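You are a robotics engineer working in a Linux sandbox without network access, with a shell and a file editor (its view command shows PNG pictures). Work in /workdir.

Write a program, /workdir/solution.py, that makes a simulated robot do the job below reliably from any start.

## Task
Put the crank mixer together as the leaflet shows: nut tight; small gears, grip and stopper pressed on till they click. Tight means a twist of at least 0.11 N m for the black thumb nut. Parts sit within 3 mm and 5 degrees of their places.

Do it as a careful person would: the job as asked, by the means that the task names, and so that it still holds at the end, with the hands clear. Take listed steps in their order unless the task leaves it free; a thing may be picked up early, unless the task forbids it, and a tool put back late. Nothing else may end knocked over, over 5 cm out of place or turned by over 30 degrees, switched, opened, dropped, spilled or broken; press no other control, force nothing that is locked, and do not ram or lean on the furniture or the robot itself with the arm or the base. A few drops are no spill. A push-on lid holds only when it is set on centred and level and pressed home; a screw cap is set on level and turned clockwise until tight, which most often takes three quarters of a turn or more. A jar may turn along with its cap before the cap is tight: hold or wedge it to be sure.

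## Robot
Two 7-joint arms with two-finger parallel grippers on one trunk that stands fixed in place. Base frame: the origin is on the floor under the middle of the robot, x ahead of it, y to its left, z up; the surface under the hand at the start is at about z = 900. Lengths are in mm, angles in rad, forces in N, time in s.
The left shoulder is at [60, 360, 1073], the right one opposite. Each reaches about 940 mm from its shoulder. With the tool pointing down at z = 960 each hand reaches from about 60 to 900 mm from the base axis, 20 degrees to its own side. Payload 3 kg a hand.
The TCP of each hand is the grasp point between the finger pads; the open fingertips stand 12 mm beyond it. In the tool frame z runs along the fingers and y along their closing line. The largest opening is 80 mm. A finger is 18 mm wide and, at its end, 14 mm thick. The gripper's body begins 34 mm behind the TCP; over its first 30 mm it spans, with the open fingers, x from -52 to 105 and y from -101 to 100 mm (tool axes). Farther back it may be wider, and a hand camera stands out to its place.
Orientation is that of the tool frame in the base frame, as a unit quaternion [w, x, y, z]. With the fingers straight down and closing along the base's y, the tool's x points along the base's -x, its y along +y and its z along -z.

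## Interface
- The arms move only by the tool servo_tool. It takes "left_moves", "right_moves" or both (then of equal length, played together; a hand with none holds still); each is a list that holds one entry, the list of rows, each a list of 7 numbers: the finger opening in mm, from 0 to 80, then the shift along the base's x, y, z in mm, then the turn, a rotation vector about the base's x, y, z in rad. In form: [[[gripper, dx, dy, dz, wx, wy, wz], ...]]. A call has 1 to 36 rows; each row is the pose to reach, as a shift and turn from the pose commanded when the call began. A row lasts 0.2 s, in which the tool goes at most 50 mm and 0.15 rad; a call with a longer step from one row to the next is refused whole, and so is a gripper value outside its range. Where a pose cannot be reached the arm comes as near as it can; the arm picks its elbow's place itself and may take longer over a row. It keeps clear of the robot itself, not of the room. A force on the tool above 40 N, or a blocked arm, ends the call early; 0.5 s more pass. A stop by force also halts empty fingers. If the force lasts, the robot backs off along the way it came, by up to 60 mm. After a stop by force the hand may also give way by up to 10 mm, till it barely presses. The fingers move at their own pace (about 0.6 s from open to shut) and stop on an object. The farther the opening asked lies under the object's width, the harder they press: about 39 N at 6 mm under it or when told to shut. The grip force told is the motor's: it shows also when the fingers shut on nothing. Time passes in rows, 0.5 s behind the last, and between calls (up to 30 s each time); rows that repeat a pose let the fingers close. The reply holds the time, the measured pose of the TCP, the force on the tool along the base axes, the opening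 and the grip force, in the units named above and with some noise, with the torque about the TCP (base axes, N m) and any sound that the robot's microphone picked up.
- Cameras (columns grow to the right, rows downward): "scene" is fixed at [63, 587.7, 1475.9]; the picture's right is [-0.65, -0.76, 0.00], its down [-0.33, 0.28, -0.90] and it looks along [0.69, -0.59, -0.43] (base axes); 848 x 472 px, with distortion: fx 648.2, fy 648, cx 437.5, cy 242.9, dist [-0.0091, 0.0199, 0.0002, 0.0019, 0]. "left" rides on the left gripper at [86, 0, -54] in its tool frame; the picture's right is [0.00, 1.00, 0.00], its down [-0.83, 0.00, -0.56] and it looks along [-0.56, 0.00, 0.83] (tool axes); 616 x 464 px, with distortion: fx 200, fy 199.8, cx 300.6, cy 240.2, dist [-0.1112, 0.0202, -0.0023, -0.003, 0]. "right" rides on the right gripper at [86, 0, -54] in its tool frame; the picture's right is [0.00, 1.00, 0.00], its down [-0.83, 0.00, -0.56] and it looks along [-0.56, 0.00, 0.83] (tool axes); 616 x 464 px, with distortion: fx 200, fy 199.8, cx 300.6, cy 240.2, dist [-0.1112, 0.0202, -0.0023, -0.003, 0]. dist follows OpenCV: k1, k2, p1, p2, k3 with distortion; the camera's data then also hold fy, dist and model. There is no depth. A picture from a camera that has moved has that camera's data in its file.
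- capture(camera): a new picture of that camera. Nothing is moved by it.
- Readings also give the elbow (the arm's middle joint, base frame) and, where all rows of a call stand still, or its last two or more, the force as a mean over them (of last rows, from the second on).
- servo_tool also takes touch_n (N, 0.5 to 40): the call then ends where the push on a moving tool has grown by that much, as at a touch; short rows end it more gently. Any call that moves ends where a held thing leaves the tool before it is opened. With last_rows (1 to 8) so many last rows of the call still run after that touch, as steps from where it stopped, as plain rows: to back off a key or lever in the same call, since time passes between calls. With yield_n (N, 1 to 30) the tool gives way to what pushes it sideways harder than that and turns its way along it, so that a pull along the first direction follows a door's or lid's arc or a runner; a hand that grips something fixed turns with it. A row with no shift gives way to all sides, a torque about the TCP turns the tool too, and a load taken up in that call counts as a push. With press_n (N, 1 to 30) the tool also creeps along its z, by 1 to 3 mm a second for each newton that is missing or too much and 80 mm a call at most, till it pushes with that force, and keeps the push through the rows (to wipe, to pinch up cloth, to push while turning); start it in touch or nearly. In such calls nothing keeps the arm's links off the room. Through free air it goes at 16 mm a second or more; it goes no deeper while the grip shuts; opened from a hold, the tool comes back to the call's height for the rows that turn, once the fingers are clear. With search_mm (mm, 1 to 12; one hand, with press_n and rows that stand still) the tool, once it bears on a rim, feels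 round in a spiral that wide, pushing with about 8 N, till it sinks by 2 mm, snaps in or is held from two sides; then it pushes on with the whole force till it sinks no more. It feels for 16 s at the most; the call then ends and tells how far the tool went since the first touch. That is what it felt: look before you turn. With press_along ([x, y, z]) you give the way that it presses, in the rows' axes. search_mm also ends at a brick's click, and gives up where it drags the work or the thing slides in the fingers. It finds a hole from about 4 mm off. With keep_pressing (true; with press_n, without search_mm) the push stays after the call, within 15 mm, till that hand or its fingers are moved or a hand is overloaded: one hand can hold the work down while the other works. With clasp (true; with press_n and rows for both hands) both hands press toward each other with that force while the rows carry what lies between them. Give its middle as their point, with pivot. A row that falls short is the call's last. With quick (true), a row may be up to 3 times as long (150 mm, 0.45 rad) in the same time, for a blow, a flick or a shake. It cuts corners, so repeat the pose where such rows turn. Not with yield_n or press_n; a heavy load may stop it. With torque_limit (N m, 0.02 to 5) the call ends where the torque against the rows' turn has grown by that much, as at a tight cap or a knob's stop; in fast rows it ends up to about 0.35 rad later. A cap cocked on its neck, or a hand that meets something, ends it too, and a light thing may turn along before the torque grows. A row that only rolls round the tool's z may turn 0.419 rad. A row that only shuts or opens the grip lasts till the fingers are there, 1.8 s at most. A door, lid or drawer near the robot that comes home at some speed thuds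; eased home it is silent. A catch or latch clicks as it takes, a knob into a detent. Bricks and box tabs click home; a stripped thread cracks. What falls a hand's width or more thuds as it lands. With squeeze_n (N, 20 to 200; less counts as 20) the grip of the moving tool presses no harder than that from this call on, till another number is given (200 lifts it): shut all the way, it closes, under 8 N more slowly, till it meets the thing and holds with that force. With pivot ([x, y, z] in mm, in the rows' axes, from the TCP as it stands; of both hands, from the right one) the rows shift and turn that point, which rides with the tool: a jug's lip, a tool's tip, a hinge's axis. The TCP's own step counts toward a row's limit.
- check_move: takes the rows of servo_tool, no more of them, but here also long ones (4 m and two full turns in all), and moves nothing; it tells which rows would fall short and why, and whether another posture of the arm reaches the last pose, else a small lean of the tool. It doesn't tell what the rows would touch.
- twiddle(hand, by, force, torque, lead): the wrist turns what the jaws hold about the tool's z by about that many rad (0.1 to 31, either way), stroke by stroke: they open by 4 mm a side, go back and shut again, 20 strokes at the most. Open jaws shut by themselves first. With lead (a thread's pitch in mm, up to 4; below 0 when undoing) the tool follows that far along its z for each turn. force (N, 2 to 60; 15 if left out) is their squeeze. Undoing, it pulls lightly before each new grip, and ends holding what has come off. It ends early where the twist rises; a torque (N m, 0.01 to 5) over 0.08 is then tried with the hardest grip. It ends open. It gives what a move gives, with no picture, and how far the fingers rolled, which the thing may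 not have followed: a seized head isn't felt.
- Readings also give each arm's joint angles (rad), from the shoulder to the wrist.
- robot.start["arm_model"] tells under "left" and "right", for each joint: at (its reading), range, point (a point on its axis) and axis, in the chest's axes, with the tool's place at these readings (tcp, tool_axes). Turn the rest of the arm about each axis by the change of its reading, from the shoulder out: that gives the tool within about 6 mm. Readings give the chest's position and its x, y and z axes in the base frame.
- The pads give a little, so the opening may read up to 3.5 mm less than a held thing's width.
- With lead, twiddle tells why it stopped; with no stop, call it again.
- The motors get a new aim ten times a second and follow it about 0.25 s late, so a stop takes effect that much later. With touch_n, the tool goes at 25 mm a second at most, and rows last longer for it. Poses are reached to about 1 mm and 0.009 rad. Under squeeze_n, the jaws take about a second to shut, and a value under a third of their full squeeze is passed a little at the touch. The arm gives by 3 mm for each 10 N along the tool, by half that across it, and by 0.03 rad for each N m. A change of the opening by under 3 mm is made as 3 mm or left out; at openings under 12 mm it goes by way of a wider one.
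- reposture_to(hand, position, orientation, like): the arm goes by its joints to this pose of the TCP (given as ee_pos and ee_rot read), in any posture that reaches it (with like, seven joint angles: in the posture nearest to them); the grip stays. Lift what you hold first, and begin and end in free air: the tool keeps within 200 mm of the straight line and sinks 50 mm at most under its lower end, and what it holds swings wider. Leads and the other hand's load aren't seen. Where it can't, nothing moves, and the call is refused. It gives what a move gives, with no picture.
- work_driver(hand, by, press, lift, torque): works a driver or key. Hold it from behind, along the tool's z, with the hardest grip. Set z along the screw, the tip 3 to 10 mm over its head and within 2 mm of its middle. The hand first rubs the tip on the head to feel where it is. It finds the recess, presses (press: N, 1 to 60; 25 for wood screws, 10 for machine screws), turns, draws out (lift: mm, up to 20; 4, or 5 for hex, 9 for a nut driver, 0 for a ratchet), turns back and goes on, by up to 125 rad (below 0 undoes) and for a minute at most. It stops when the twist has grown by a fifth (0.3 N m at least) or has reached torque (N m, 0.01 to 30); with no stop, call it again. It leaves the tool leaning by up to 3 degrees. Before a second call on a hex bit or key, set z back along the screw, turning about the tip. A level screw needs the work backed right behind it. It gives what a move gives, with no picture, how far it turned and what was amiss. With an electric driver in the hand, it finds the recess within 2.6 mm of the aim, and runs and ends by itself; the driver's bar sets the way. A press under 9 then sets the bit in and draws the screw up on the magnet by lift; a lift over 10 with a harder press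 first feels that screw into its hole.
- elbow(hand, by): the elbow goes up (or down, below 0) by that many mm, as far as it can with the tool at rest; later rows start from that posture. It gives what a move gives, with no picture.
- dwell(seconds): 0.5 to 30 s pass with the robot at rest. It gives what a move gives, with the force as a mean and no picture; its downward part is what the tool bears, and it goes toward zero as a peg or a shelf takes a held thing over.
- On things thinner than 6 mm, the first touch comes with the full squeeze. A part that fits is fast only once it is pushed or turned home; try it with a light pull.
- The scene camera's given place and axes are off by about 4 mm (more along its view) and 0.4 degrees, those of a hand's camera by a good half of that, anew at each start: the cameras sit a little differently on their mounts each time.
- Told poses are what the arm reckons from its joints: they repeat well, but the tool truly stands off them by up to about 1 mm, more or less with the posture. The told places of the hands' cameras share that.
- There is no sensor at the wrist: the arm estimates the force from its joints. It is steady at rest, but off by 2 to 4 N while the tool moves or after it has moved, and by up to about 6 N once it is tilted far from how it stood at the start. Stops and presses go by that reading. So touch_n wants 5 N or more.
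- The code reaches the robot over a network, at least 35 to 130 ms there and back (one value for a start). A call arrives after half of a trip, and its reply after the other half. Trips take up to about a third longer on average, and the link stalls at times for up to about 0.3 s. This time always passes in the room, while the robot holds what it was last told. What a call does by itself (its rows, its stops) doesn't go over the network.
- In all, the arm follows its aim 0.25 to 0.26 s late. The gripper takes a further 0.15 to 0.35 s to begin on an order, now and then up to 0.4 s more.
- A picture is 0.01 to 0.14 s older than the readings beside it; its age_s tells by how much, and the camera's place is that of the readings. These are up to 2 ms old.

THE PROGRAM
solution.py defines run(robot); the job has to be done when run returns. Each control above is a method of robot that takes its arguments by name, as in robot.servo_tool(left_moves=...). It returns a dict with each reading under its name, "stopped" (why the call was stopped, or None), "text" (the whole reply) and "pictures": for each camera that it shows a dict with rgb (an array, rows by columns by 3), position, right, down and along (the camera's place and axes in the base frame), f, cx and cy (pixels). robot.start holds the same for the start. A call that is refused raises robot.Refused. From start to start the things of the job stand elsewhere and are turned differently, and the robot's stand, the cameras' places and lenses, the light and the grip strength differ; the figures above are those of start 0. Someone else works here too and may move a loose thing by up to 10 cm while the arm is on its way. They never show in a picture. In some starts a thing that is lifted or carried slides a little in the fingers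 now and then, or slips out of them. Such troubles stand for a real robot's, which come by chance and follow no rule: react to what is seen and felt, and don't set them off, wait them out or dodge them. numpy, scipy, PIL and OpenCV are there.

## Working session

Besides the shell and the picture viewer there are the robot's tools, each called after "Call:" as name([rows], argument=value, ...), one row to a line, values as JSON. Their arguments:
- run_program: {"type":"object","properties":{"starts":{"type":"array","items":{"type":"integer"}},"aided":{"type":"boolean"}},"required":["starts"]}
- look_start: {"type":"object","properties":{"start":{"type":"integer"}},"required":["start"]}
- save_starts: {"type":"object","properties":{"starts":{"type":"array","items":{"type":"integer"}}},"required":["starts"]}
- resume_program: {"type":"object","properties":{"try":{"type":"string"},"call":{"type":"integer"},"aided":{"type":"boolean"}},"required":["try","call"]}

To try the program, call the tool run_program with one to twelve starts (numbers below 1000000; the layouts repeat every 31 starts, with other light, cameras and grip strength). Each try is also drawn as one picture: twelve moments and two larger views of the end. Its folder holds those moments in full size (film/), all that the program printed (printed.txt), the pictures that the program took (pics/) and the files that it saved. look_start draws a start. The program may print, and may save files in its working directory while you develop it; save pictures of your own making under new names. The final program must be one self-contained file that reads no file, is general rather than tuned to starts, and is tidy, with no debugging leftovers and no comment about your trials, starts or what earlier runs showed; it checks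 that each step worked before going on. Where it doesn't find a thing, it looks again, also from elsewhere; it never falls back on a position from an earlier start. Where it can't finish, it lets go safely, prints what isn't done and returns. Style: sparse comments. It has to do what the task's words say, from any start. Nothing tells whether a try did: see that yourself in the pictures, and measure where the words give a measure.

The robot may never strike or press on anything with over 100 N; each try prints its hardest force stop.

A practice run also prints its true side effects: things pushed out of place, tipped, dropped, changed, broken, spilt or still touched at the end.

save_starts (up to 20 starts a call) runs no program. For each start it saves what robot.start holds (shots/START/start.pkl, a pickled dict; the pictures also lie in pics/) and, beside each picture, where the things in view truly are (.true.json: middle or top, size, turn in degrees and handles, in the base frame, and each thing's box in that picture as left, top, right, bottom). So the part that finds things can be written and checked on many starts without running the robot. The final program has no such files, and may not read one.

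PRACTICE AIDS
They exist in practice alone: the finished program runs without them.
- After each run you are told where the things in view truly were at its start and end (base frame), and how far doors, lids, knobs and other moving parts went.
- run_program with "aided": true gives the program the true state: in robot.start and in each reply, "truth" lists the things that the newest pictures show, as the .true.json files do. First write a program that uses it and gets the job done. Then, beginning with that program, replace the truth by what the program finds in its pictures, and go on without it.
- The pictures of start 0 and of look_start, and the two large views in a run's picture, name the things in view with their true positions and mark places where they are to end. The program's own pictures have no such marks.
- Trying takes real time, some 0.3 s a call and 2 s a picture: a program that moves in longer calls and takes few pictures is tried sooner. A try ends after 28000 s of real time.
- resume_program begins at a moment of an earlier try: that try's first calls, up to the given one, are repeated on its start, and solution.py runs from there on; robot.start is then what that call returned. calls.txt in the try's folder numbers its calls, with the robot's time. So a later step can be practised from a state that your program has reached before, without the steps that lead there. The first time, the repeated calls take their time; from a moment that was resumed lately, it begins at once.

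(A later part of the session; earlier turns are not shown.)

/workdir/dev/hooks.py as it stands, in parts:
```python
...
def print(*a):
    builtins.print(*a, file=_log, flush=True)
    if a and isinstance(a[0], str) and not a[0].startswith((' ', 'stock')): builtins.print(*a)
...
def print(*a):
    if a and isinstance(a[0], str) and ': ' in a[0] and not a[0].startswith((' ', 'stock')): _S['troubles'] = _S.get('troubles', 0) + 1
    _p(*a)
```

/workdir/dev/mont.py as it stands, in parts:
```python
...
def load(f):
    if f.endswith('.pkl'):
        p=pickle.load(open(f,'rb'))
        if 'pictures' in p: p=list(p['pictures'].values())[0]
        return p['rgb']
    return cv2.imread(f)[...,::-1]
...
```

```bash
cd /workdir && grep -n "dev drop" -B3 -A150 runs/048_start183/log.txt | cut -c1-210 | head -230
```

```text
107-   #52 check jar L0.78 q0.52 err [-0.3  0.7  1. ] yaw -0.1
108-   #52 part nut L0.75 q0.68 err [ 0.9 -0.   1. ]
109-   #53 part nut L0.82 q0.73 err [0.8 0.2 1. ]
110:   dev drop at [ 754.   -154.   1028.92   -1.3    -1.3 ]
111-stock top 965.0 bias 0.8 missing [] cpu 40: jar err [-1.8 -0.8  1. ] yaw -0.5; beater err [-2.1 -0.8  1. ] yaw -0.5; nut err [1.1 1.6 1. ] tilt 180
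112- odd {('black thumb nut', (761.0, -182.0, 972.0), 180)}
113- t321 right plan nut [ 762.07 -180.42  981.      0.52    0.  ]
114-   #59 check jar L0.73 q0.54 err [-0.1  0.8  1. ] yaw -0.5
115-   #59 part nut L0.82 q0.69 err [1.6 1.3 1. ] tilt 180
116-   #60 part nut L0.89 q0.71 err [0.  1.2 1. ] tilt 180 TIPPED2 4 (-75.0)
117-nut: it has been moved
118-   #61 part nut L0.93 q0.62 err [1.3 0.1 1. ] tilt 180 TIPPED2 -161 (-75.0)
119-   #62 part nut L0.92 q0.59 err [1.  0.1 1. ] tilt 180 TIPPED2 -171 (-75.0)
120-   t365.0 ! the right forearm leant on something, up to 29 N
121-   t366.2 ! the right forearm leant on something, up to 45 N hardest press of base, trunk or arm so far: 45 N stopped in row 4 (right hand): the arm was blocked (forearm on something outside); the commanded
122-nut: the fingers met something on their way down
123-   t369.8 ! the right forearm leant on something, up to 5 N hardest press of base, trunk or arm so far: 45 N
124-   t371.9 ! hardest press of base, trunk or arm so far: 45 N
125-   t374.2 ! hardest press of base, trunk or arm so far: 45 N
126-   t377.3 ! hardest press of base, trunk or arm so far: 45 N
127-   t379.8 ! hardest press of base, trunk or arm so far: 45 N
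128-   t382.3 ! hardest press of base, trunk or arm so far: 45 N
129-stock top 965.0 bias 0.8 missing [] cpu 41: jar err [-2.1  1.5  1. ] yaw -0.8; beater err [-2.5  0.5  1. ] yaw -0.8; beater err [-1.7  1.5  1. ] yaw -0.8; nut err [1.3 1.3 1. ] tilt 180
130- odd {('black thumb nut', (761.0, -182.0, 972.0), 180)}
131- t382 right plan nut [ 762.27 -180.7   981.      0.52    0.  ]
132-   t415.1 ! hardest press of base, trunk or arm so far: 45 N
133-   #67 check jar L0.75 q0.57 err [-0.1  2.6  1. ] yaw -0.8
134-   #67 part nut L0.85 q0.68 err [1.8 1.8 1. ] tilt 180
135-   t418.3 ! hardest press of base, trunk or arm so far: 45 N
136-   #68 part nut L0.88 q0.71 err [-0.   1.2  1. ] tilt 180 TIPPED2 -1 (-75.0)
137-nut: it has been moved
138-   t422.4 ! hardest press of base, trunk or arm so far: 45 N
139-   #69 part nut L0.92 q0.62 err [1.4 0.  1. ] tilt 180 TIPPED2 -120 (-75.0)
140-   t424.0 ! hardest press of base, trunk or arm so far: 45 N
141-   #70 part nut L0.93 q0.61 err [1.2 0.1 1. ] tilt 180 TIPPED2 -163 (-75.0)
142-   t425.2 ! the right forearm leant on something, up to 30 N hardest press of base, trunk or arm so far: 45 N
143-   t426.6 ! the right forearm leant on something, up to 42 N hardest press of base, trunk or arm so far: 45 N stopped in row 4 (right hand): the arm was blocked (forearm on something outside); the commanded
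144-nut: the fingers met something on their way down
145-   t430.1 ! hardest press of base, trunk or arm so far: 45 N
146-   t432.5 ! hardest press of base, trunk or arm so far: 45 N
147-   t434.8 ! hardest press of base, trunk or arm so far: 45 N
148-   t437.9 ! hardest press of base, trunk or arm so far: 45 N
149-   t440.8 ! hardest press of base, trunk or arm so far: 45 N
150-   t443.3 ! hardest press of base, trunk or arm so far: 45 N
151-stock top 965.0 bias 0.8 missing [] cpu 39: jar err [-1.1  1.7  1. ] yaw -0.4; beater err [-1.3  1.7  1. ] yaw -0.4; beater err [-1.   1.7  1. ] yaw -0.4; crank err [ 17.  137.7 113.5] yaw -174.8 tilt 168; 
152- odd {('white crank', (641.0, -103.0, 971.0), 168), ('black thumb nut', (761.0, -182.0, 972.0), 180)}
153- t443 right plan nut [ 762.08 -180.6   981.      0.52    0.  ]
154-   t476.3 ! hardest press of base, trunk or arm so far: 45 N
155-   #75 check jar L0.74 q0.55 err [1.7 1.  1. ] yaw -0.4
156-   #75 part nut L0.84 q0.68 err [1.9 1.3 1. ] tilt 180
157-   t479.6 ! hardest press of base, trunk or arm so far: 45 N
158-   #76 part nut L0.89 q0.71 err [-0.   1.3  1. ] tilt 180 TIPPED2 20 (-75.0)
159-nut: it has been moved
160-   t483.8 ! hardest press of base, trunk or arm so far: 45 N
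161-   #77 part nut L0.92 q0.62 err [0.9 0.1 1. ] tilt 180 TIPPED2 -160 (-75.0)
162-   t485.3 ! hardest press of base, trunk or arm so far: 45 N
163-   #78 part nut L0.94 q0.59 err [ 1.3 -0.1  1. ] tilt 180 TIPPED2 -166 (-75.0)
164-   t486.7 ! hardest press of base, trunk or arm so far: 45 N
165-   t488.6 ! hardest press of base, trunk or arm so far: 45 N
166-   t489.8 ! hardest press of base, trunk or arm so far: 45 N
167-   t495.0 ! hardest press of base, trunk or arm so far: 45 N
168-   t496.4 ! hardest press of base, trunk or arm so far: 45 N
169-   #80 hold q0.35 steady q0.28  err [-4.3  0.7  1.1] tilt 87 TIPPED1 120 (-48.0)
170-   t497.3 ! hardest press of base, trunk or arm so far: 45 N
171-   t500.4 ! hardest press of base, trunk or arm so far: 45 N
172- t500 right lower dz -1.8 F-2.1 w20.5
173-   t501.6 ! hardest press of base, trunk or arm so far: 45 N
174-   t502.6 ! hardest press of base, trunk or arm so far: 45 N
175-   #81 part nut L0.85 q0.61 err [-4.7  1.2  1. ] tilt 90 TIPPED1 -151 (120.0)
176-   t508.2 ! hardest press of base, trunk or arm so far: 45 N
177-   t510.5 ! hardest press of base, trunk or arm so far: 45 N
178-   #82 check jar L0.72 q0.52 err [-0.1 -1.1  1. ] yaw -0.4
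179-   #82 part nut L0.82 q0.60 err [ 0.1 -1.4  1. ] tilt 90 TIPPED1 30 (120.0)
180-nut: it has been moved
181-   t516.7 ! hardest press of base, trunk or arm so far: 45 N
182-   t518.1 ! hardest press of base, trunk or arm so far: 45 N
183-   #83 part nut L0.86 q0.60 err [-0.2  1.2  1. ] tilt 90 TIPPED1 30 (120.0)
184-   t519.6 ! hardest press of base, trunk or arm so far: 45 N
185-   #84 part nut L0.89 q0.61 err [-0.3  1.   1. ] tilt 90 TIPPED1 30 (120.0)
186-   t521.0 ! hardest press of base, trunk or arm so far: 45 N
187-   t523.0 ! hardest press of base, trunk or arm so far: 45 N
188-   t524.4 ! hardest press of base, trunk or arm so far: 45 N
189-   t529.5 ! hardest press of base, trunk or arm so far: 45 N
190-   t530.5 ! hardest press of base, trunk or arm so far: 45 N
191-   #86 hold q0.46 steady q0.37  err [-0.8  0.6 -0. ]
192-   t531.4 ! hardest press of base, trunk or arm so far: 45 N
193-   t534.2 ! hardest press of base, trunk or arm so far: 45 N
194- t534 right lower dz 3.7 F-3.1 w21.1
195-   t535.4 ! hardest press of base, trunk or arm so far: 45 N
196-   t536.4 ! hardest press of base, trunk or arm so far: 45 N
197- t536 right plan nut [ 546.87 -181.3   981.      0.      0.  ]
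198-   t540.1 ! hardest press of base, trunk or arm so far: 45 N
199- t540 right wandered [-0.91 -0.65  0.67  2.21  0.38  1.47 -0.68]
200-   t542.1 ! hardest press of base, trunk or arm so far: 45 N
201- t542 right raised [-0.23 -0.48  0.17  2.23  0.08  1.38 -0.39]
202-   t546.5 ! hardest press of base, trunk or arm so far: 45 N
203-   #87 check jar L0.64 q0.42 err [0.3 1.  1. ] yaw -0.4
204-   #87 part nut L0.86 q0.67 err [-0.8  1.   1. ]
205-   t548.2 ! hardest press of base, trunk or arm so far: 45 N
206-   #88 part nut L0.86 q0.66 err [-1.5  1.1  1. ]
207-   t550.0 ! hardest press of base, trunk or arm so far: 45 N
208-   t552.0 ! hardest press of base, trunk or arm so far: 45 N
209-   t553.2 ! hardest press of base, trunk or arm so far: 45 N
210-   t557.1 ! hardest press of base, trunk or arm so far: 45 N
211-   #90 hold q0.54 steady q0.41  err [-0.7  1.2  1.8]
212-   #90 track lid L0.95 q0.64 err [-0.9  1.7  1. ] yaw 0.5
213-   t559.5 ! hardest press of base, trunk or arm so far: 45 N
214-   #91 hold q0.54 steady q0.47  err [-1.6  0.7  1.1]
215-   #91 track lid L0.93 q0.61 err [-0.9  1.5  1. ] yaw 0.6
216-   t561.6 ! hardest press of base, trunk or arm so far: 45 N
217-   aim off [-0.1 -0.8] stance [ 657.65   59.31 1126.23   -0.     -0.  ]
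218-   t563.6 ! hardest press of base, trunk or arm so far: 45 N
219- t564 right lower dz 0.1 F-2.2 w21.1
220-   t565.0 ! hardest press of base, trunk or arm so far: 45 N
221- t565 right stroke 36.6 dz 151.0 F3.5 w21.1
222-   t566.6 ! hardest press of base, trunk or arm so far: 45 N
223-   t569.7 ! hardest press of base, trunk or arm so far: 45 N
224-   t570.5 ! hardest press of base, trunk or arm so far: 45 N
225-   t571.7 ! hardest press of base, trunk or arm so far: 45 N
226-   t575.9 ! hardest press of base, trunk or arm so far: 45 N
227- t576 right stroke 31.4 dz 150.7 F4.1 w21.1
228-   t577.3 ! hardest press of base, trunk or arm so far: 45 N
229-   t580.4 ! hardest press of base, trunk or arm so far: 45 N
230-   t581.2 ! hardest press of base, trunk or arm so far: 45 N
231-   t582.4 ! hardest press of base, trunk or arm so far: 45 N
232-   t586.6 ! hardest press of base, trunk or arm so far: 45 N
233- t587 right stroke 26.2 dz 149.2 F4.6 w21.1
234-   t588.2 ! hardest press of base, trunk or arm so far: 45 N
235-   t591.5 ! hardest press of base, trunk or arm so far: 45 N
236-   t592.4 ! hardest press of base, trunk or arm so far: 45 N
237-   t593.6 ! hardest press of base, trunk or arm so far: 45 N
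238-   t597.8 ! hardest press of base, trunk or arm so far: 45 N
239- t598 right stroke 21.0 dz 149.5 F3.9 w21.1
240-   t599.4 ! hardest press of base, trunk or arm so far: 45 N
241-   t602.7 ! hardest press of base, trunk or arm so far: 45 N
242-   t603.6 ! hardest press of base, trunk or arm so far: 45 N
243-   t605.5 ! hardest press of base, trunk or arm so far: 45 N
244-   t609.8 ! hardest press of base, trunk or arm so far: 45 N
245- t610 right stroke 15.8 dz 148.3 F3.7 w20.8
246-   t611.3 ! hardest press of base, trunk or arm so far: 45 N
247-   t614.7 ! hardest press of base, trunk or arm so far: 45 N
248-   t615.4 ! hardest press of base, trunk or arm so far: 45 N
249-   t616.6 ! hardest press of base, trunk or arm so far: 45 N
250-   t620.8 ! hardest press of base, trunk or arm so far: 45 N
251- t621 right stroke 10.5 dz 146.2 F3.0 w20.8
252-   t622.2 ! hardest press of base, trunk or arm so far: 45 N
253-   t625.4 ! hardest press of base, trunk or arm so far: 45 N
254-   t626.1 ! hardest press of base, trunk or arm so far: 45 N
255-   t627.3 ! hardest press of base, trunk or arm so far: 45 N
256-   t631.5 ! hardest press of base, trunk or arm so far: 45 N
257- t632 right stroke 5.3 dz 146.5 F4.4 w20.8
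258-   t633.1 ! hardest press of base, trunk or arm so far: 45 N
259-   t636.3 ! hardest press of base, trunk or arm so far: 45 N
260-   t637.1 ! hardest press of base, trunk or arm so far: 45 N
```

```bash
cd /workdir && tail -5 runs/048_start189/log.txt | cut -c1-250; tail -5 runs/048_start186/log.txt | cut -c1-250
```

```text
   t384.6 ! the right forearm leant on something, up to 47 N hardest press of base, trunk or arm so far: 47 N stopped in row 10 (right hand): the arm was blocked (forearm on something outside); the commanded pose is now the measured one
   t385.4 ! the right forearm leant on something, up to 6 N hardest press of base, trunk or arm so far: 47 N
   t386.4 ! hardest press of base, trunk or arm so far: 47 N
   t387.4 ! hardest press of base, trunk or arm so far: 47 N
   t391.0 ! hardest press of base, trunk or arm so far: 47 N
Stopped: the arm was stopped in row 22 (right hand): the arm was blocked (forearm on something outside); the commanded pose is now the measured one. Not fitted: stopper
   t700.2 ! the right forearm leant on something, up to 42 N hardest press of base, trunk or arm so far: 42 N stopped in row 11 (right hand): the arm was blocked (forearm on something outside); the commanded pose is now the measured one
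   t701.3 ! hardest press of base, trunk or arm so far: 42 N
   t702.3 ! hardest press of base, trunk or arm so far: 42 N
   t706.0 ! hardest press of base, trunk or arm so far: 42 N
```

```bash
cd /workdir && grep -l "leant" runs/*/log.txt; python3 - <<'EOF'
import pickle,glob,numpy as np
np.set_printoptions(precision=2,suppress=True,linewidth=200)
for n in (61,62,69,70,77,78):
    r=pickle.load(open(glob.glob(f'runs/048_start183/p{n:03d}_*.pkl')[0],'rb'))
    print(n,r['hand'][0],r['hand'][1][:,2],r['hand'][1][:,0],{k:v for k,v in r.items() if 'right_' in k and ('elbow' in k or 'joint' in k)})
print(r.keys())
s=pickle.load(open(glob.glob('shots/*/start.pkl')[0],'rb'))
print(s['arm_model']['right'])
EOF
ls runs/048_start183 | head -5; ls runs/048_start183/film; grep -n "t=\?36[3-7]\| 36[3-7]\." runs/048_start183/calls.txt | cut -c1-300 | head
```

```text
runs/028_start127/log.txt
runs/037_start168/log.txt
runs/048_start183/log.txt
runs/048_start186/log.txt
runs/048_start189/log.txt
61 [ 760.  -180.8 1028.8] [-0.   -0.66 -0.75] [ 0.   -0.75  0.66] {}
62 [ 760.9 -181.1 1012. ] [-0.   -0.66 -0.75] [-0.   -0.75  0.66] {}
69 [ 760.5 -180.9 1028.8] [ 0.   -0.66 -0.75] [ 0.   -0.75  0.66] {}
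70 [ 761.2 -180.7 1012. ] [ 0.   -0.66 -0.75] [-0.   -0.75  0.66] {}
77 [ 760.5 -181.3 1029.6] [-0.   -0.66 -0.75] [ 0.   -0.75  0.66] {}
78 [ 761.  -181.2 1011.3] [-0.   -0.66 -0.75] [ 0.   -0.75  0.66] {}
dict_keys(['stopped', 'text', 'taken', 'truth', 'pictures', 'hand', 'mount', 'things', 'top', 'load'])
{'at': [0.23649, -0.29234, 0.17977, 1.70641, 0.05236, 1.72281, 0.41713], 'range': [[-2.86234, 2.86234], [-1.72788, 1.72788], [-2.86234, 2.86234], [0.10472, 3.03687], [-2.86234, 2.86234], [-0.57596, 3.12414], [-3.64774, 2.07694]], 'point': [[60.0, -360.0, 0.0], [60.0, -360.0, 0.0], [-28.6, -381.3, 302.6], [43.5, -348.8, 326.0], [377.5, -196.3, 465.6], [377.5, -196.3, 465.6], [458.0, -160.7, 358.6]], 'axis': [[0.0, 0.0, 1.0], [-0.2343, 0.9722, 0.0], [-0.2803, -0.0675, 0.9575], [-0.3969, 0.9164, -0.0515], [0.9039, 0.4, 0.1515], [-0.4047, 0.9144, 0.0002], [0.0, 0.0003, -1.0]], 'slides': [False, False, False, False, False, False, False], 'tcp': [458.0, -160.6, 258.6], 'tool_axes': [[-1.0, 0.0005, 0.0], [0.0005, 1.0, 0.0003], [0.0, 0.0003, -1.0]]}
calls.txt
film
film.png
log.txt
p000_right.pkl
00_0s.png
01_71s.png
02_96s.png
03_142s.png
04_200s.png
05_250s.png
06_374s.png
07_502s.png
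08_695s.png
09_1031s.png
10_1148s.png
11_1286s.png
192:192 363.6 s servo_tool
193:193 363.7 s capture
194:194 365.0 s servo_tool
195:195 366.2 s servo_tool
```

View /workdir/runs/048_start183/film.png

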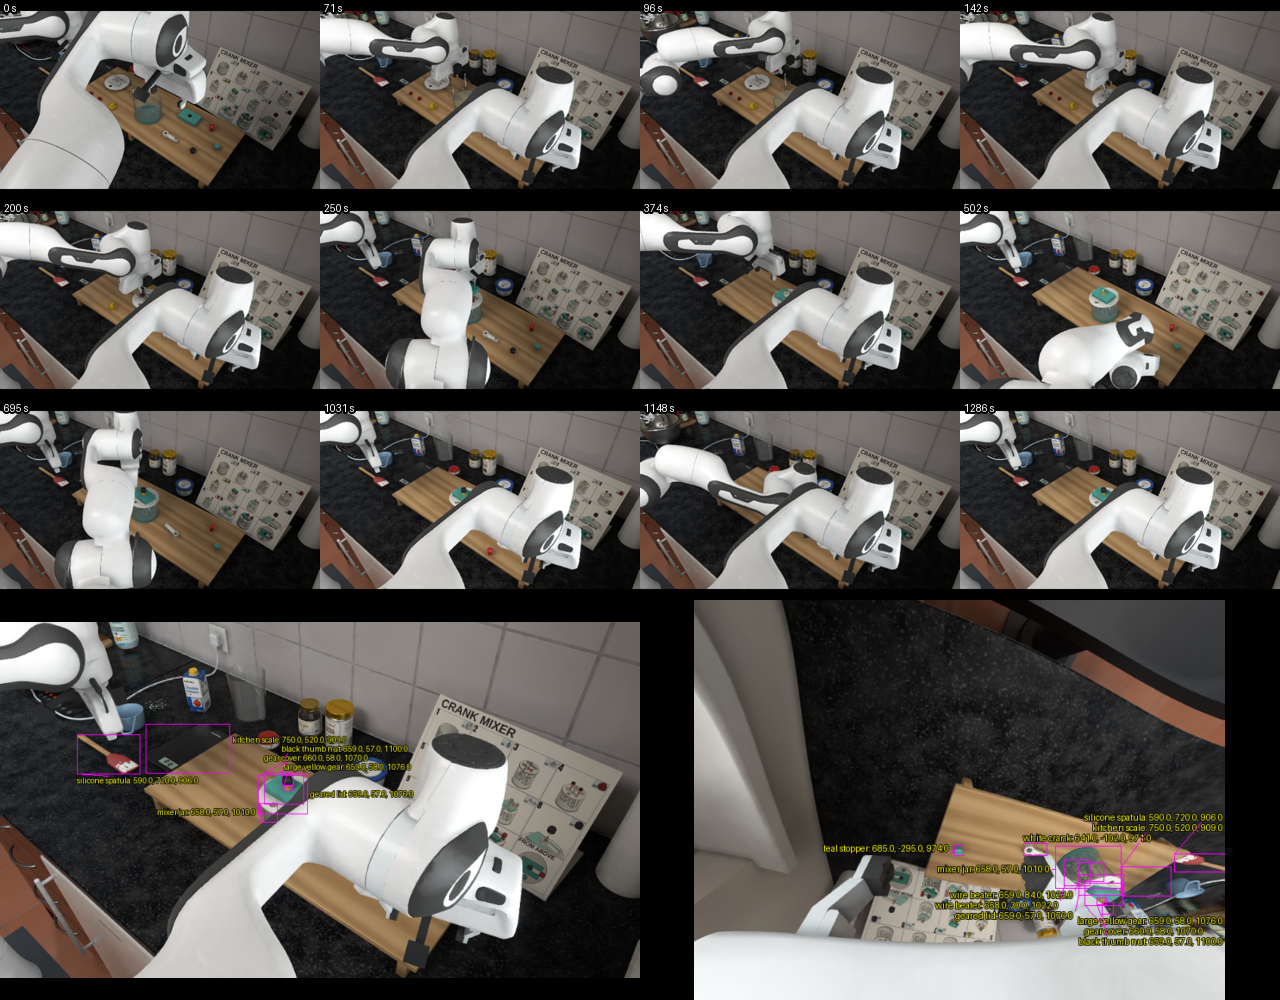

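```bash
cd /workdir && grep -v "! hardest press of base, trunk or arm so far: 45 N$" runs/048_start183/log.txt | sed -n '215,300p' | cut -c1-200; grep -n leant runs/028_start127/log.txt runs/037_start168/log.txt | cut -c1-200 | head
```

```text
   #115 track lid L0.94 q0.67 err [-1.3  0.7  1. ] yaw -0.9
   #115 crank crank L0.00 q0.20 err [ -9.4 140.4 113.5] yaw -161.1 tilt 168
   aim off [-0.5  0.7] stance [ 674.59    9.02 1139.52   -0.26    0.  ]
 t860 right lower dz -8.2 F-1.0 w20.5
   t861.6 ! heard: thud hardest press of base, trunk or arm so far: 45 N
   #116 track lid L0.95 q0.72 err [-1.4  1.1  1. ] yaw -0.6
   #116 fitted 0.03 grip L0.00 q0.03 err [-76.1 129.9 129. ] tilt 83
   #117 track lid L0.95 q0.69 err [-0.1  1.5  1. ] yaw -0.8
   #117 fitted -0.06 grip L0.00 q-0.06 err [ 77.3 130.9 129. ] tilt 83
grip: it is not on its seat
stock top 965.0 bias 0.8 missing [] cpu 40: cover err [-2.1 -0.7  1. ] yaw -0.5; crank err [ 24.8 137.6 113.5] yaw -155.8 tilt 168; grip err [-1.5  0.6  2. ] tilt 83 TIPPED1 105 (-7.0)
 odd {('red crank grip', (710.0, -138.0, 974.0), 83), ('white crank', (641.0, -103.0, 971.0), 168)}
   #122 part grip L0.79 q0.51 err [-1.3 -1.2  2. ] tilt 83 TIPPED1 107 (-7.0)
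   #123 part grip L0.88 q0.55 err [-1.8 -0.8  2. ] tilt 83 TIPPED1 108 (-7.0)
   t927.6 ! hardest press of base, trunk or arm so far: 45 N stopped in row 4 (right hand): the held thing left the tool; the commanded pose is now the measured one
grip: it slipped out of the fingers
stock top 965.0 bias 0.8 missing [] cpu 38: cover err [-1.9 -0.6  1. ] yaw -0.5; crank err [ 25.  137.8 113.5] yaw -155.7 tilt 168; grip err [-1.4  1.2  2. ] tilt 83 TIPPED1 104 (-5.0)
 odd {('red crank grip', (715.0, -153.0, 974.0), 83), ('white crank', (641.0, -103.0, 971.0), 168)}
   #129 part grip L0.74 q0.52 err [-1.2 -0.9  2. ] tilt 83 TIPPED1 105 (-5.0)
   #130 part grip L0.85 q0.54 err [-1.7 -0.6  2. ] tilt 83 TIPPED1 107 (-5.0)
   #132 hold q0.32 steady q0.31  err [-2.2 -1.   2.2] tilt 83 TIPPED1 -0 (-112.0)
 t1000 right lower dz -0.2 F-1.0 w20.5
   #133 part grip L0.88 q0.57 err [-0.4 -1.   2. ] tilt 83 TIPPED1 0 (-109.0)
   #134 part grip L0.82 q0.55 err [-0.9  0.8  2. ] tilt 83 TIPPED1 1 (-109.0)
   #135 part grip L0.83 q0.55 err [-0.7  0.9  2. ] tilt 83 TIPPED1 1 (-109.0)
   #137 hold q0.52 steady q0.46  err [-0.9  0.9  1.9] tilt 7
 t1025 right lower dz 0.1 F-2.5 w20.5
 t1027 right plan grip [ 547.32 -167.28  994.      1.05    0.  ]
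 t1031 right wandered [-0.05 -0.48  0.02  2.22  0.01  1.4  -0.33]
 t1032 right raised [-0.02 -0.48 -0.01  2.22 -0.    1.4  -0.32]
   #138 check jar L0.67 q0.63 err [1.6 0.8 1. ] yaw 0.5
   #138 part grip L0.90 q0.63 err [0.1 0.9 1. ]
   #139 part grip L0.91 q0.64 err [0.4 1.  1. ]
   #141 hold q0.55 steady q0.50  err [-0.8  1.1  1.5]
   #141 track lid L0.90 q0.68 err [1.  0.9 1. ] yaw 0.2
   #141 crank crank L0.00 q0.16 err [146.5  41.6 113.5] yaw -127.2 tilt 168
grip: there is no way to its seat with this hold
   #142 hold q0.55 steady q0.57  err [-0.1  0.4  0.8]
 t1055 right lower dz 0.1 F-2.5 w20.5
 t1057 left plan grip [ 546.48 -167.01  994.     -0.26    0.  ]
   #143 check jar L0.67 q0.46 err [-1.2 -1.1  1. ] yaw 1.2
   #143 part grip L0.85 q0.56 err [-1.1 -0.7  1. ]
   #144 part grip L0.93 q0.57 err [-1.  -0.9  1. ]
   t1075.0 ! heard: thud hardest press of base, trunk or arm so far: 45 N stopped in row 12 (left hand): the held thing left the tool; the commanded pose is now the measured one
grip: it slipped out of the fingers
stock top 965.0 bias 0.8 missing [] cpu 40: cover err [-2.1 -0.7  1. ] yaw -0.5; crank err [ 35.5 145.1 113.5] yaw -124.5 tilt 168
 odd {('white crank', (641.0, -103.0, 971.0), 168)}
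 t1092 left plan grip [605.97 -90.26 994.     0.79   0.  ]
   #150 check jar L0.69 q0.52 err [-1.8 -0.7  1. ] yaw 0.5
   #150 part grip L0.81 q0.60 err [-2.1  0.2  1. ]
   #151 part grip L0.80 q0.64 err [-1.5  0.2  1. ]
   #153 hold q0.52 steady q0.51  err [-2.1 -0.   1. ]
   #153 track lid L0.90 q0.67 err [-0.8 -0.2  1. ] yaw -0.1
   #153 crank crank L0.00 q0.14 err [121.5  75.6 113.5] yaw -139.7 tilt 168
   #154 hold q0.52 steady q0.52  err [-2.5 -0.3  1.6]
   #154 track lid L0.91 q0.67 err [-0.8 -0.2  1. ] yaw -0.5
   #154 crank crank L0.00 q0.06 err [142.   80.8 113.5] yaw -95.8 tilt 168
grip: the crank is not seen on the mixer
   #155 hold q0.52 steady q0.53  err [-1.8 -0.3  0.9]
 t1152 left lower dz 0.1 F2.5 w20.5
 t1154 left plan grip [603.27 -97.2  994.     0.79   0.  ]
   #156 check jar L0.71 q0.51 err [-1.  -0.9  1. ] yaw 0.5
   #156 part grip L0.79 q0.60 err [-1.2  0.1  1. ]
   #157 part grip L0.82 q0.63 err [-0.9  0.   1. ]
   #159 hold q0.54 steady q0.54  err [-1.9 -0.3  1.6]
   #159 track lid L0.91 q0.68 err [-1.2 -0.   1. ] yaw -0.6
   #159 crank crank L0.00 q0.18 err [120.7  73.7 113.5] yaw -143.7 tilt 168
   #160 hold q0.54 steady q0.54  err [-1.7 -0.2  0.8]
   #160 track lid L0.91 q0.67 err [-1.1 -0.1  1. ] yaw -0.4
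   #160 crank crank L0.00 q0.05 err [138.7  78.  113.5] yaw -106.8 tilt 168
grip: the crank is not seen on the mixer
   #161 hold q0.54 steady q0.55  err [-1.6  0.2  1.3]
 t1179 left lower dz 0.0 F2.2 w20.5
 t1181 left plan grip [603.93 -96.68 994.     0.79   0.  ]
   #162 check jar L0.71 q0.51 err [-1.9 -0.3  1. ] yaw 0.6
   #162 part grip L0.81 q0.60 err [-1.6  1.   1. ]
   #163 part grip L0.81 q0.64 err [-1.2  0.6  1. ]
   #165 hold q0.53 steady q0.53  err [-1.3 -0.1  1.2]
   #165 track lid L0.90 q0.68 err [-1.2  0.1  1. ] yaw -0.7
   #165 crank crank L0.00 q0.15 err [121.4  74.2 113.5] yaw -143.7 tilt 168
   #166 hold q0.53 steady q0.53  err [-1.2 -0.4  1.4]
   #166 track lid L0.91 q0.66 err [-0.8 -0.1  1. ] yaw -0.4
   #166 crank crank L0.00 q0.06 err [138.5  78.2 113.5] yaw -106.2 tilt 168
grip: the crank is not seen on the mixer
   #167 hold q0.53 steady q0.54  err [-1.8 -0.1  1.4]
 t1205 left lower dz 0.1 F3.0 w20.5
runs/028_start127/log.txt:77:   t712.1 ! the right upper arm leant on something, up to 164 N stopped in row 14 (right hand): the arm was blocked (upper arm on something outside); the commanded pose is
runs/028_start127/log.txt:79:   t714.1 ! the right upper arm leant on something, up to 35 N stopped in row 3 (right hand): the arm was blocked (upper arm on something outside); the commanded pose is n
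runs/028_start127/log.txt:81:   t715.8 ! the right forearm leant on something, up to 28 N stopped in row 4 (right hand): the arm was blocked; the commanded pose is now the measured one
runs/028_start127/log.txt:84:   t717.6 ! the right forearm leant on something, up to 32 N stopped in row 3 (right hand): the arm was blocked (forearm on something outside); the commanded pose is now t
runs/037_start168/log.txt:83:   t294.7 ! the left forearm leant on something, up to 18 N stopped in row 17 (left hand): the arm was blocked (forearm on something outside); the commanded pose is now th
runs/037_start168/log.txt:85:   t298.8 ! the left forearm leant on something, up to 5 N
```

```bash
cd /workdir && for r in 193 186; do grep -A200 "dev drop" runs/048_start$r/log.txt | grep -v "stroke\|track lid\|hardest\|check jar" | cut -c1-170 | head -75; echo; done; grep -B8 -m1 leant runs/048_start189/log.txt | cut -c1-200
```

```text
   dev drop at [ 648.   -184.   1027.87   -1.05   -1.3 ]
stock top 964.8 bias 0.5 missing [] cpu 35: nut err [1.  0.7 0.8] tilt 180
 odd {('black thumb nut', (666.0, -216.0, 972.0), 180)}
 t325 right plan nut [ 666.97 -215.26  980.8    -0.79    0.  ]
   #59 part nut L0.77 q0.70 err [1.3 0.7 0.8] tilt 180
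   #60 part nut L0.81 q0.73 err [-0.3  0.1  0.8] tilt 180 TIPPED2 -40 (-49.0)
nut: it has been moved
   #61 part nut L0.70 q0.68 err [-0.   0.7  0.8] tilt 180 TIPPED2 165 (-49.0)
   #62 part nut L0.90 q0.69 err [0.2 0.5 0.8] tilt 180 TIPPED2 -112 (-49.0)
   #64 hold q0.47 steady q0.45  err [-0.  -0.3  0.8] tilt 90 TIPPED1 -75 (-120.0)
 t386 right lower dz -1.5 F0.9 w21.2
   #65 part nut L0.79 q0.62 err [-3.8  0.3  0.8] tilt 90 TIPPED1 150 (-120.0)
 t393 right wandered [ 0.2  -0.48 -0.18  2.22 -0.08  1.39 -0.25]
 t394 right raised [ 0.01 -0.48 -0.03  2.22 -0.01  1.39 -0.32]
   #66 part nut L0.62 q0.59 err [ 0.1 -0.   0.8] tilt 90 TIPPED1 -30 (-120.0)
nut: it has been moved
   #67 part nut L0.59 q0.59 err [-0.6  0.3  0.8] tilt 90 TIPPED1 -30 (-120.0)
   #68 part nut L0.76 q0.64 err [-0.5  0.   0.8] tilt 90 TIPPED1 -30 (-120.0)
   #70 hold q0.48 steady q0.37  err [-0.3  0.6  1.1]
 t425 right lower dz 4.3 F1.1 w21.2
 t427 right plan nut [ 551.07 -211.09  980.8     0.26    0.  ]
 t430 right wandered [ 0.42 -0.51 -0.35  2.22 -0.17  1.41 -0.17]
 t431 right raised [ 0.11 -0.48 -0.1   2.22 -0.05  1.4  -0.28]
   #71 part nut L0.78 q0.66 err [-0.3 -0.1  0.8]
   #72 part nut L0.84 q0.67 err [-0.1 -0.3  0.8]
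   #74 hold q0.54 steady q0.43  err [-0.6  0.2  1.3]
   #75 hold q0.54 steady q0.41  err [ 0.3 -0.2  1.2]
   aim off [0.3 0.3] stance [ 660.27  -60.31 1125.59    0.26    0.  ]
 t452 right lower dz -0.0 F1.5 w20.9
 t560 right twist 0.204 idle 0.042 dz 144.7 F6.5 w21.2
   #76 fitted 0.96 nut L0.00 q0.61 err [-1.1 -0.4  0.3]
   #77 crank crank L0.00 q0.46 err [-0.2  0.   0.8] yaw 0.4
   #77 foot jar L0.21 q0.60 err [-0.4  0.3  0.8] yaw -5.0
   #78 crank crank L0.86 q0.45 err [ 0.4 -0.4  0.8] yaw -0.0
   #78 foot jar L0.16 q0.60 err [ 0.2 -0.1  0.8] yaw -4.9
 t575 right square jar -3.2 lid -6.0 crank -1.8 offset [-0.18 -0.39  0.  ]
   #79 crank crank L0.00 q0.47 err [ 0.1 -0.4  0.8] yaw 0.6
   #79 foot jar L0.21 q0.60 err [-0.2  0.5  0.8] yaw 0.8
   #80 crank crank L0.90 q0.47 err [ 0.2 -0.2  0.8] yaw 0.2
   #80 foot jar L0.17 q0.60 err [-0.5  0.1  0.8] yaw 0.9
 t596 right square jar -3.2 lid -0.2 crank -1.5 offset [-0.15 -0.44  0.  ]
 t596 right plan grip [ 754.5  -329.37  993.8    -0.79    0.  ]
   #81 part grip L0.85 q0.60 err [-0.1  0.1  0.8]
   #82 part grip L0.88 q0.64 err [-0.4 -0.2  0.8]
   #84 hold q0.55 steady q0.53  err [0.1 0.2 0.8]
   #84 crank crank L0.75 q0.49 err [ 0.5 -0.1  0.8] yaw 0.2
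   #85 hold q0.55 steady q0.50  err [-1.   0.1  1. ]
   #85 crank crank L0.81 q0.47 err [ 0.8 -0.2  0.8] yaw 0.3
   aim off [-0.  0.] stance [ 657.41 -112.32 1138.37   -0.79   -0.  ]
 t620 right lower dz 0.6 F3.1 w20.9
   #86 fitted 1.49 grip L0.86 q0.61 err [ 1.5 -0.1 -1.2]
 t627 right top dz 2.7 F2.7 w0.0
   t628.8 ! heard: snap
 t629 right press 20 dz 0.4 F19.4 w0.0
   #87 part stopper L0.90 q0.68 err [-0.9 -0.3  0.8]
   #88 part stopper L0.89 q0.61 err [ 0.1 -0.3  0.8]
   dev drop at [ 608.   -314.   1024.2    -1.05   -1.3 ]
stock top 964.8 bias 0.5 missing [] cpu 32: stopper err [ 0.2 -0.3  0.3] tilt 90
 odd {('teal stopper', (600.0, -300.0, 975.0), 90)}
 t667 right plan stopper [ 600.17 -300.34  989.92    0.      0.3 ]
   #94 part stopper L0.85 q0.50 err [ 0.2 -1.6  1.1] tilt 90 TIPPED1 -72 (-150.0)
stopper: it has been moved
   #95 part stopper L0.85 q0.54 err [1.3 0.2 1.1] tilt 90 TIPPED1 -60 (-150.0)
   #96 part stopper L0.86 q0.53 err [ 1.2 -0.   1.1] tilt 90 TIPPED1 -60 (-150.0)
   #98 hold q0.39 steady q0.32  err [1.6 0.1 3.9] tilt 13
 t722 right lower dz 2.0 F1.1 w19.5
 t724 right plan stopper [ 552.25 -295.41  989.92    0.      0.3 ]
   #99 part stopper L0.91 q0.57 err [-0.2  0.3  0.8]
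   #100 part stopper L0.89 q0.55 err [-0.1  0.3  0.8]
   #102 hold q0.42 steady q0.44  err [-0.8 -0.6  0.2]
   #103 hold q0.42 steady q0.40  err [-0.7 -0.1  0.4]
   aim off [ 0.2 -0.8] stance [ 616.32  -57.52 1094.54    0.      0.3 ]
 t748 right lower dz 0.1 F1.8 w19.7
   #104 fitted 0.98 stopper L0.00 q0.54 err [ 2.  -0.5 -0.2]
 t755 right top dz 1.5 F3.3 w0.0

   dev drop at [ 742.   -156.   1026.13   -1.3    -1.3 ]
stock top 964.4 bias -0.1 missing [] cpu 40: nut err [1.5 1.  0.4] tilt 180
 odd {('black thumb nut', (749.0, -182.0, 972.0), 180)}
 t337 right plan nut [ 750.44 -181.03  980.4     0.      0.  ]
   #61 part nut L0.79 q0.71 err [1.1 0.2 0.4] tilt 180
   #62 part nut L0.88 q0.73 err [-0.2  0.1  0.4] tilt 180 TIPPED2 -19 (-75.0)
nut: it has been moved
   #63 part nut L0.84 q0.65 err [0.2 0.6 0.4] tilt 180 TIPPED2 -142 (-75.0)
   #64 part nut L0.89 q0.68 err [-0.2  0.5  0.4] tilt 180 TIPPED2 -137 (-75.0)
   #66 hold q0.47 steady q0.45  err [-0.9  0.1 -0.6] tilt 91 TIPPED1 -60 (-87.0)
 t398 right lower dz -1.8 F1.8 w20.9
   #67 part nut L0.80 q0.61 err [-4.1 -0.2  0.4] tilt 90 TIPPED1 -180 (-89.0)
 t404 right wandered [ 0.23 -0.49 -0.2   2.22 -0.1   1.4  -0.24]
 t405 right raised [ 0.01 -0.48 -0.03  2.22 -0.01  1.4  -0.32]
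   #68 part nut L0.83 q0.62 err [0.2 0.5 0.4] tilt 90 TIPPED1 1 (-89.0)
nut: it has been moved
   #69 part nut L0.80 q0.59 err [-0.1 -0.1  0.4] tilt 90 TIPPED1 2 (-89.0)
   #70 part nut L0.87 q0.65 err [-0.1 -0.   0.4] tilt 90 TIPPED1 1 (-89.0)
   #72 hold q0.47 steady q0.38  err [-0.7 -0.4  0.4]
   t437.5 ! stopped in row 10 (right hand): the force on the tool passed its limit at 40 N (the readings are from after the stop); the commanded pose is now the measured 
 t438 right lower dz 4.1 F1.0 w20.9
 t440 right plan nut [ 594.48 -177.38  980.4     0.      0.  ]
 t443 right wandered [ 0.23 -0.48 -0.21  2.21 -0.09  1.4  -0.24]
 t444 right raised [ 0.01 -0.47 -0.03  2.22 -0.01  1.4  -0.31]
   #73 part nut L0.83 q0.67 err [-0.1 -0.   0.4]
   #74 part nut L0.85 q0.67 err [ 0.2 -0.2  0.4]
   #76 hold q0.52 steady q0.51  err [-0.3  0.2  1.6]
   #77 hold q0.52 steady q0.45  err [-1.   0.2  0.2]
   aim off [-0.2  0. ] stance [ 691.71    0.24 1124.99    0.     -0.  ]
 t465 right lower dz 0.3 F0.6 w20.9
 t576 right twist 0.085 idle 0.091 dz 144.2 F5.9 w20.9
 t606 right twist 0.405 idle -0.061 dz 144.3 F6.2 w20.9
   #78 fitted 1.00 nut L-0.56 q0.67 err [-0.2 -0.2 -0.1]
   #79 crank crank L0.00 q0.46 err [0.2 0.3 0.4] yaw 0.5
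   #79 foot jar L0.20 q0.64 err [-0.2  0.6  0.4] yaw -5.6
   #80 crank crank L0.89 q0.48 err [ 0.2 -0.1  0.4] yaw 0.2
   #80 foot jar L0.15 q0.59 err [ 0.4 -1.1  0.4] yaw -5.3
 t622 right square jar -8.8 lid -6.0 crank 0.8 offset [ 0.46 -0.54  0.  ]
   #81 crank crank L0.00 q0.46 err [-0.4 -0.4  0.4] yaw -0.4
   #81 foot jar L0.21 q0.63 err [0.1 0.6 0.4] yaw -0.1
   #82 crank crank L0.87 q0.51 err [ 1.3 -0.8  0.4] yaw -0.5
   #82 foot jar L0.15 q0.60 err [ 1.2 -0.8  0.4] yaw -0.3
 t642 right square jar -8.8 lid -0.8 crank 1.7 offset [ 0.69 -0.17  0.  ]
 t642 right plan grip [ 804.65 -279.08  993.4    -0.79    0.  ]
   #83 part grip L0.80 q0.61 err [-0.4 -0.3  0.4]
   #84 part grip L0.86 q0.65 err [-0.6  0.   0.4]
   #86 hold q0.53 steady q0.50  err [-1.  -0.1  0.7]
   #86 crank crank L0.82 q0.49 err [ 0.5 -0.5  0.4] yaw -0.9
   #87 hold q0.53 steady q0.49  err [-0.8 -0.3  0.4]
   #87 crank crank L0.81 q0.47 err [ 0.7 -0.7  0.4] yaw -0.5
   aim off [-0.5  0.5] stance [ 680.89  -53.08 1138.52   -0.79    0.  ]
 t666 right lower dz 0.5 F4.2 w20.9
   #88 fitted 1.43 grip L0.83 q0.57 err [ 1.  -0.5 -1.6]
 t674 right top dz 2.2 F3.8 w0.0
   t675.6 ! heard: snap
 t676 right press 20 dz 0.2 F19.9 w0.0
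   #89 part stopper L0.82 q0.55 err [0.3 0.7 0.4]
   #90 part stopper L0.91 q0.60 err [-0.1 -0.1  0.4]
   dev drop at [ 712.   -296.   1027.41    1.3    -1.3 ]
   t697.5 ! the right forearm leant on something, up to 16 N stopped in row 22 (right hand): the arm was blocked (forearm on something outside); the commanded pose is now
Stopped: the arm was stopped in row 22 (right hand): the arm was blocked (forearm on something outside); the commanded pose is now the measured one. Not fitted: stopper

 t364 right lower dz 0.4 F0.4 w23.2
   #60 track lid L0.92 q0.62 err [-1.2 -0.6 -0.4] yaw -0.2
   #60 crank crank L0.00 q0.52 err [ 0.1 -0.  -0.4] yaw 0.3
   #60 fitted 1.14 crank L0.00 q0.52 err [ 0.1 -0.  -0.4] yaw 0.3
   #61 check jar L0.82 q0.54 err [-3.3  0.8 -0.4] yaw -0.2
   #61 part nut L0.76 q0.69 err [-0.7 -0.1 -0.4]
   #62 part nut L0.82 q0.73 err [-1.2  0.2 -0.4]
   dev drop at [ 608.   -216.   1026.19    1.05   -1.3 ]
   t382.2 ! the right forearm leant on something, up to 45 N hardest press of base, trunk or arm so far: 44 N stopped in row 18 (right hand): the arm was blocked (forearm on something outside); the co
```

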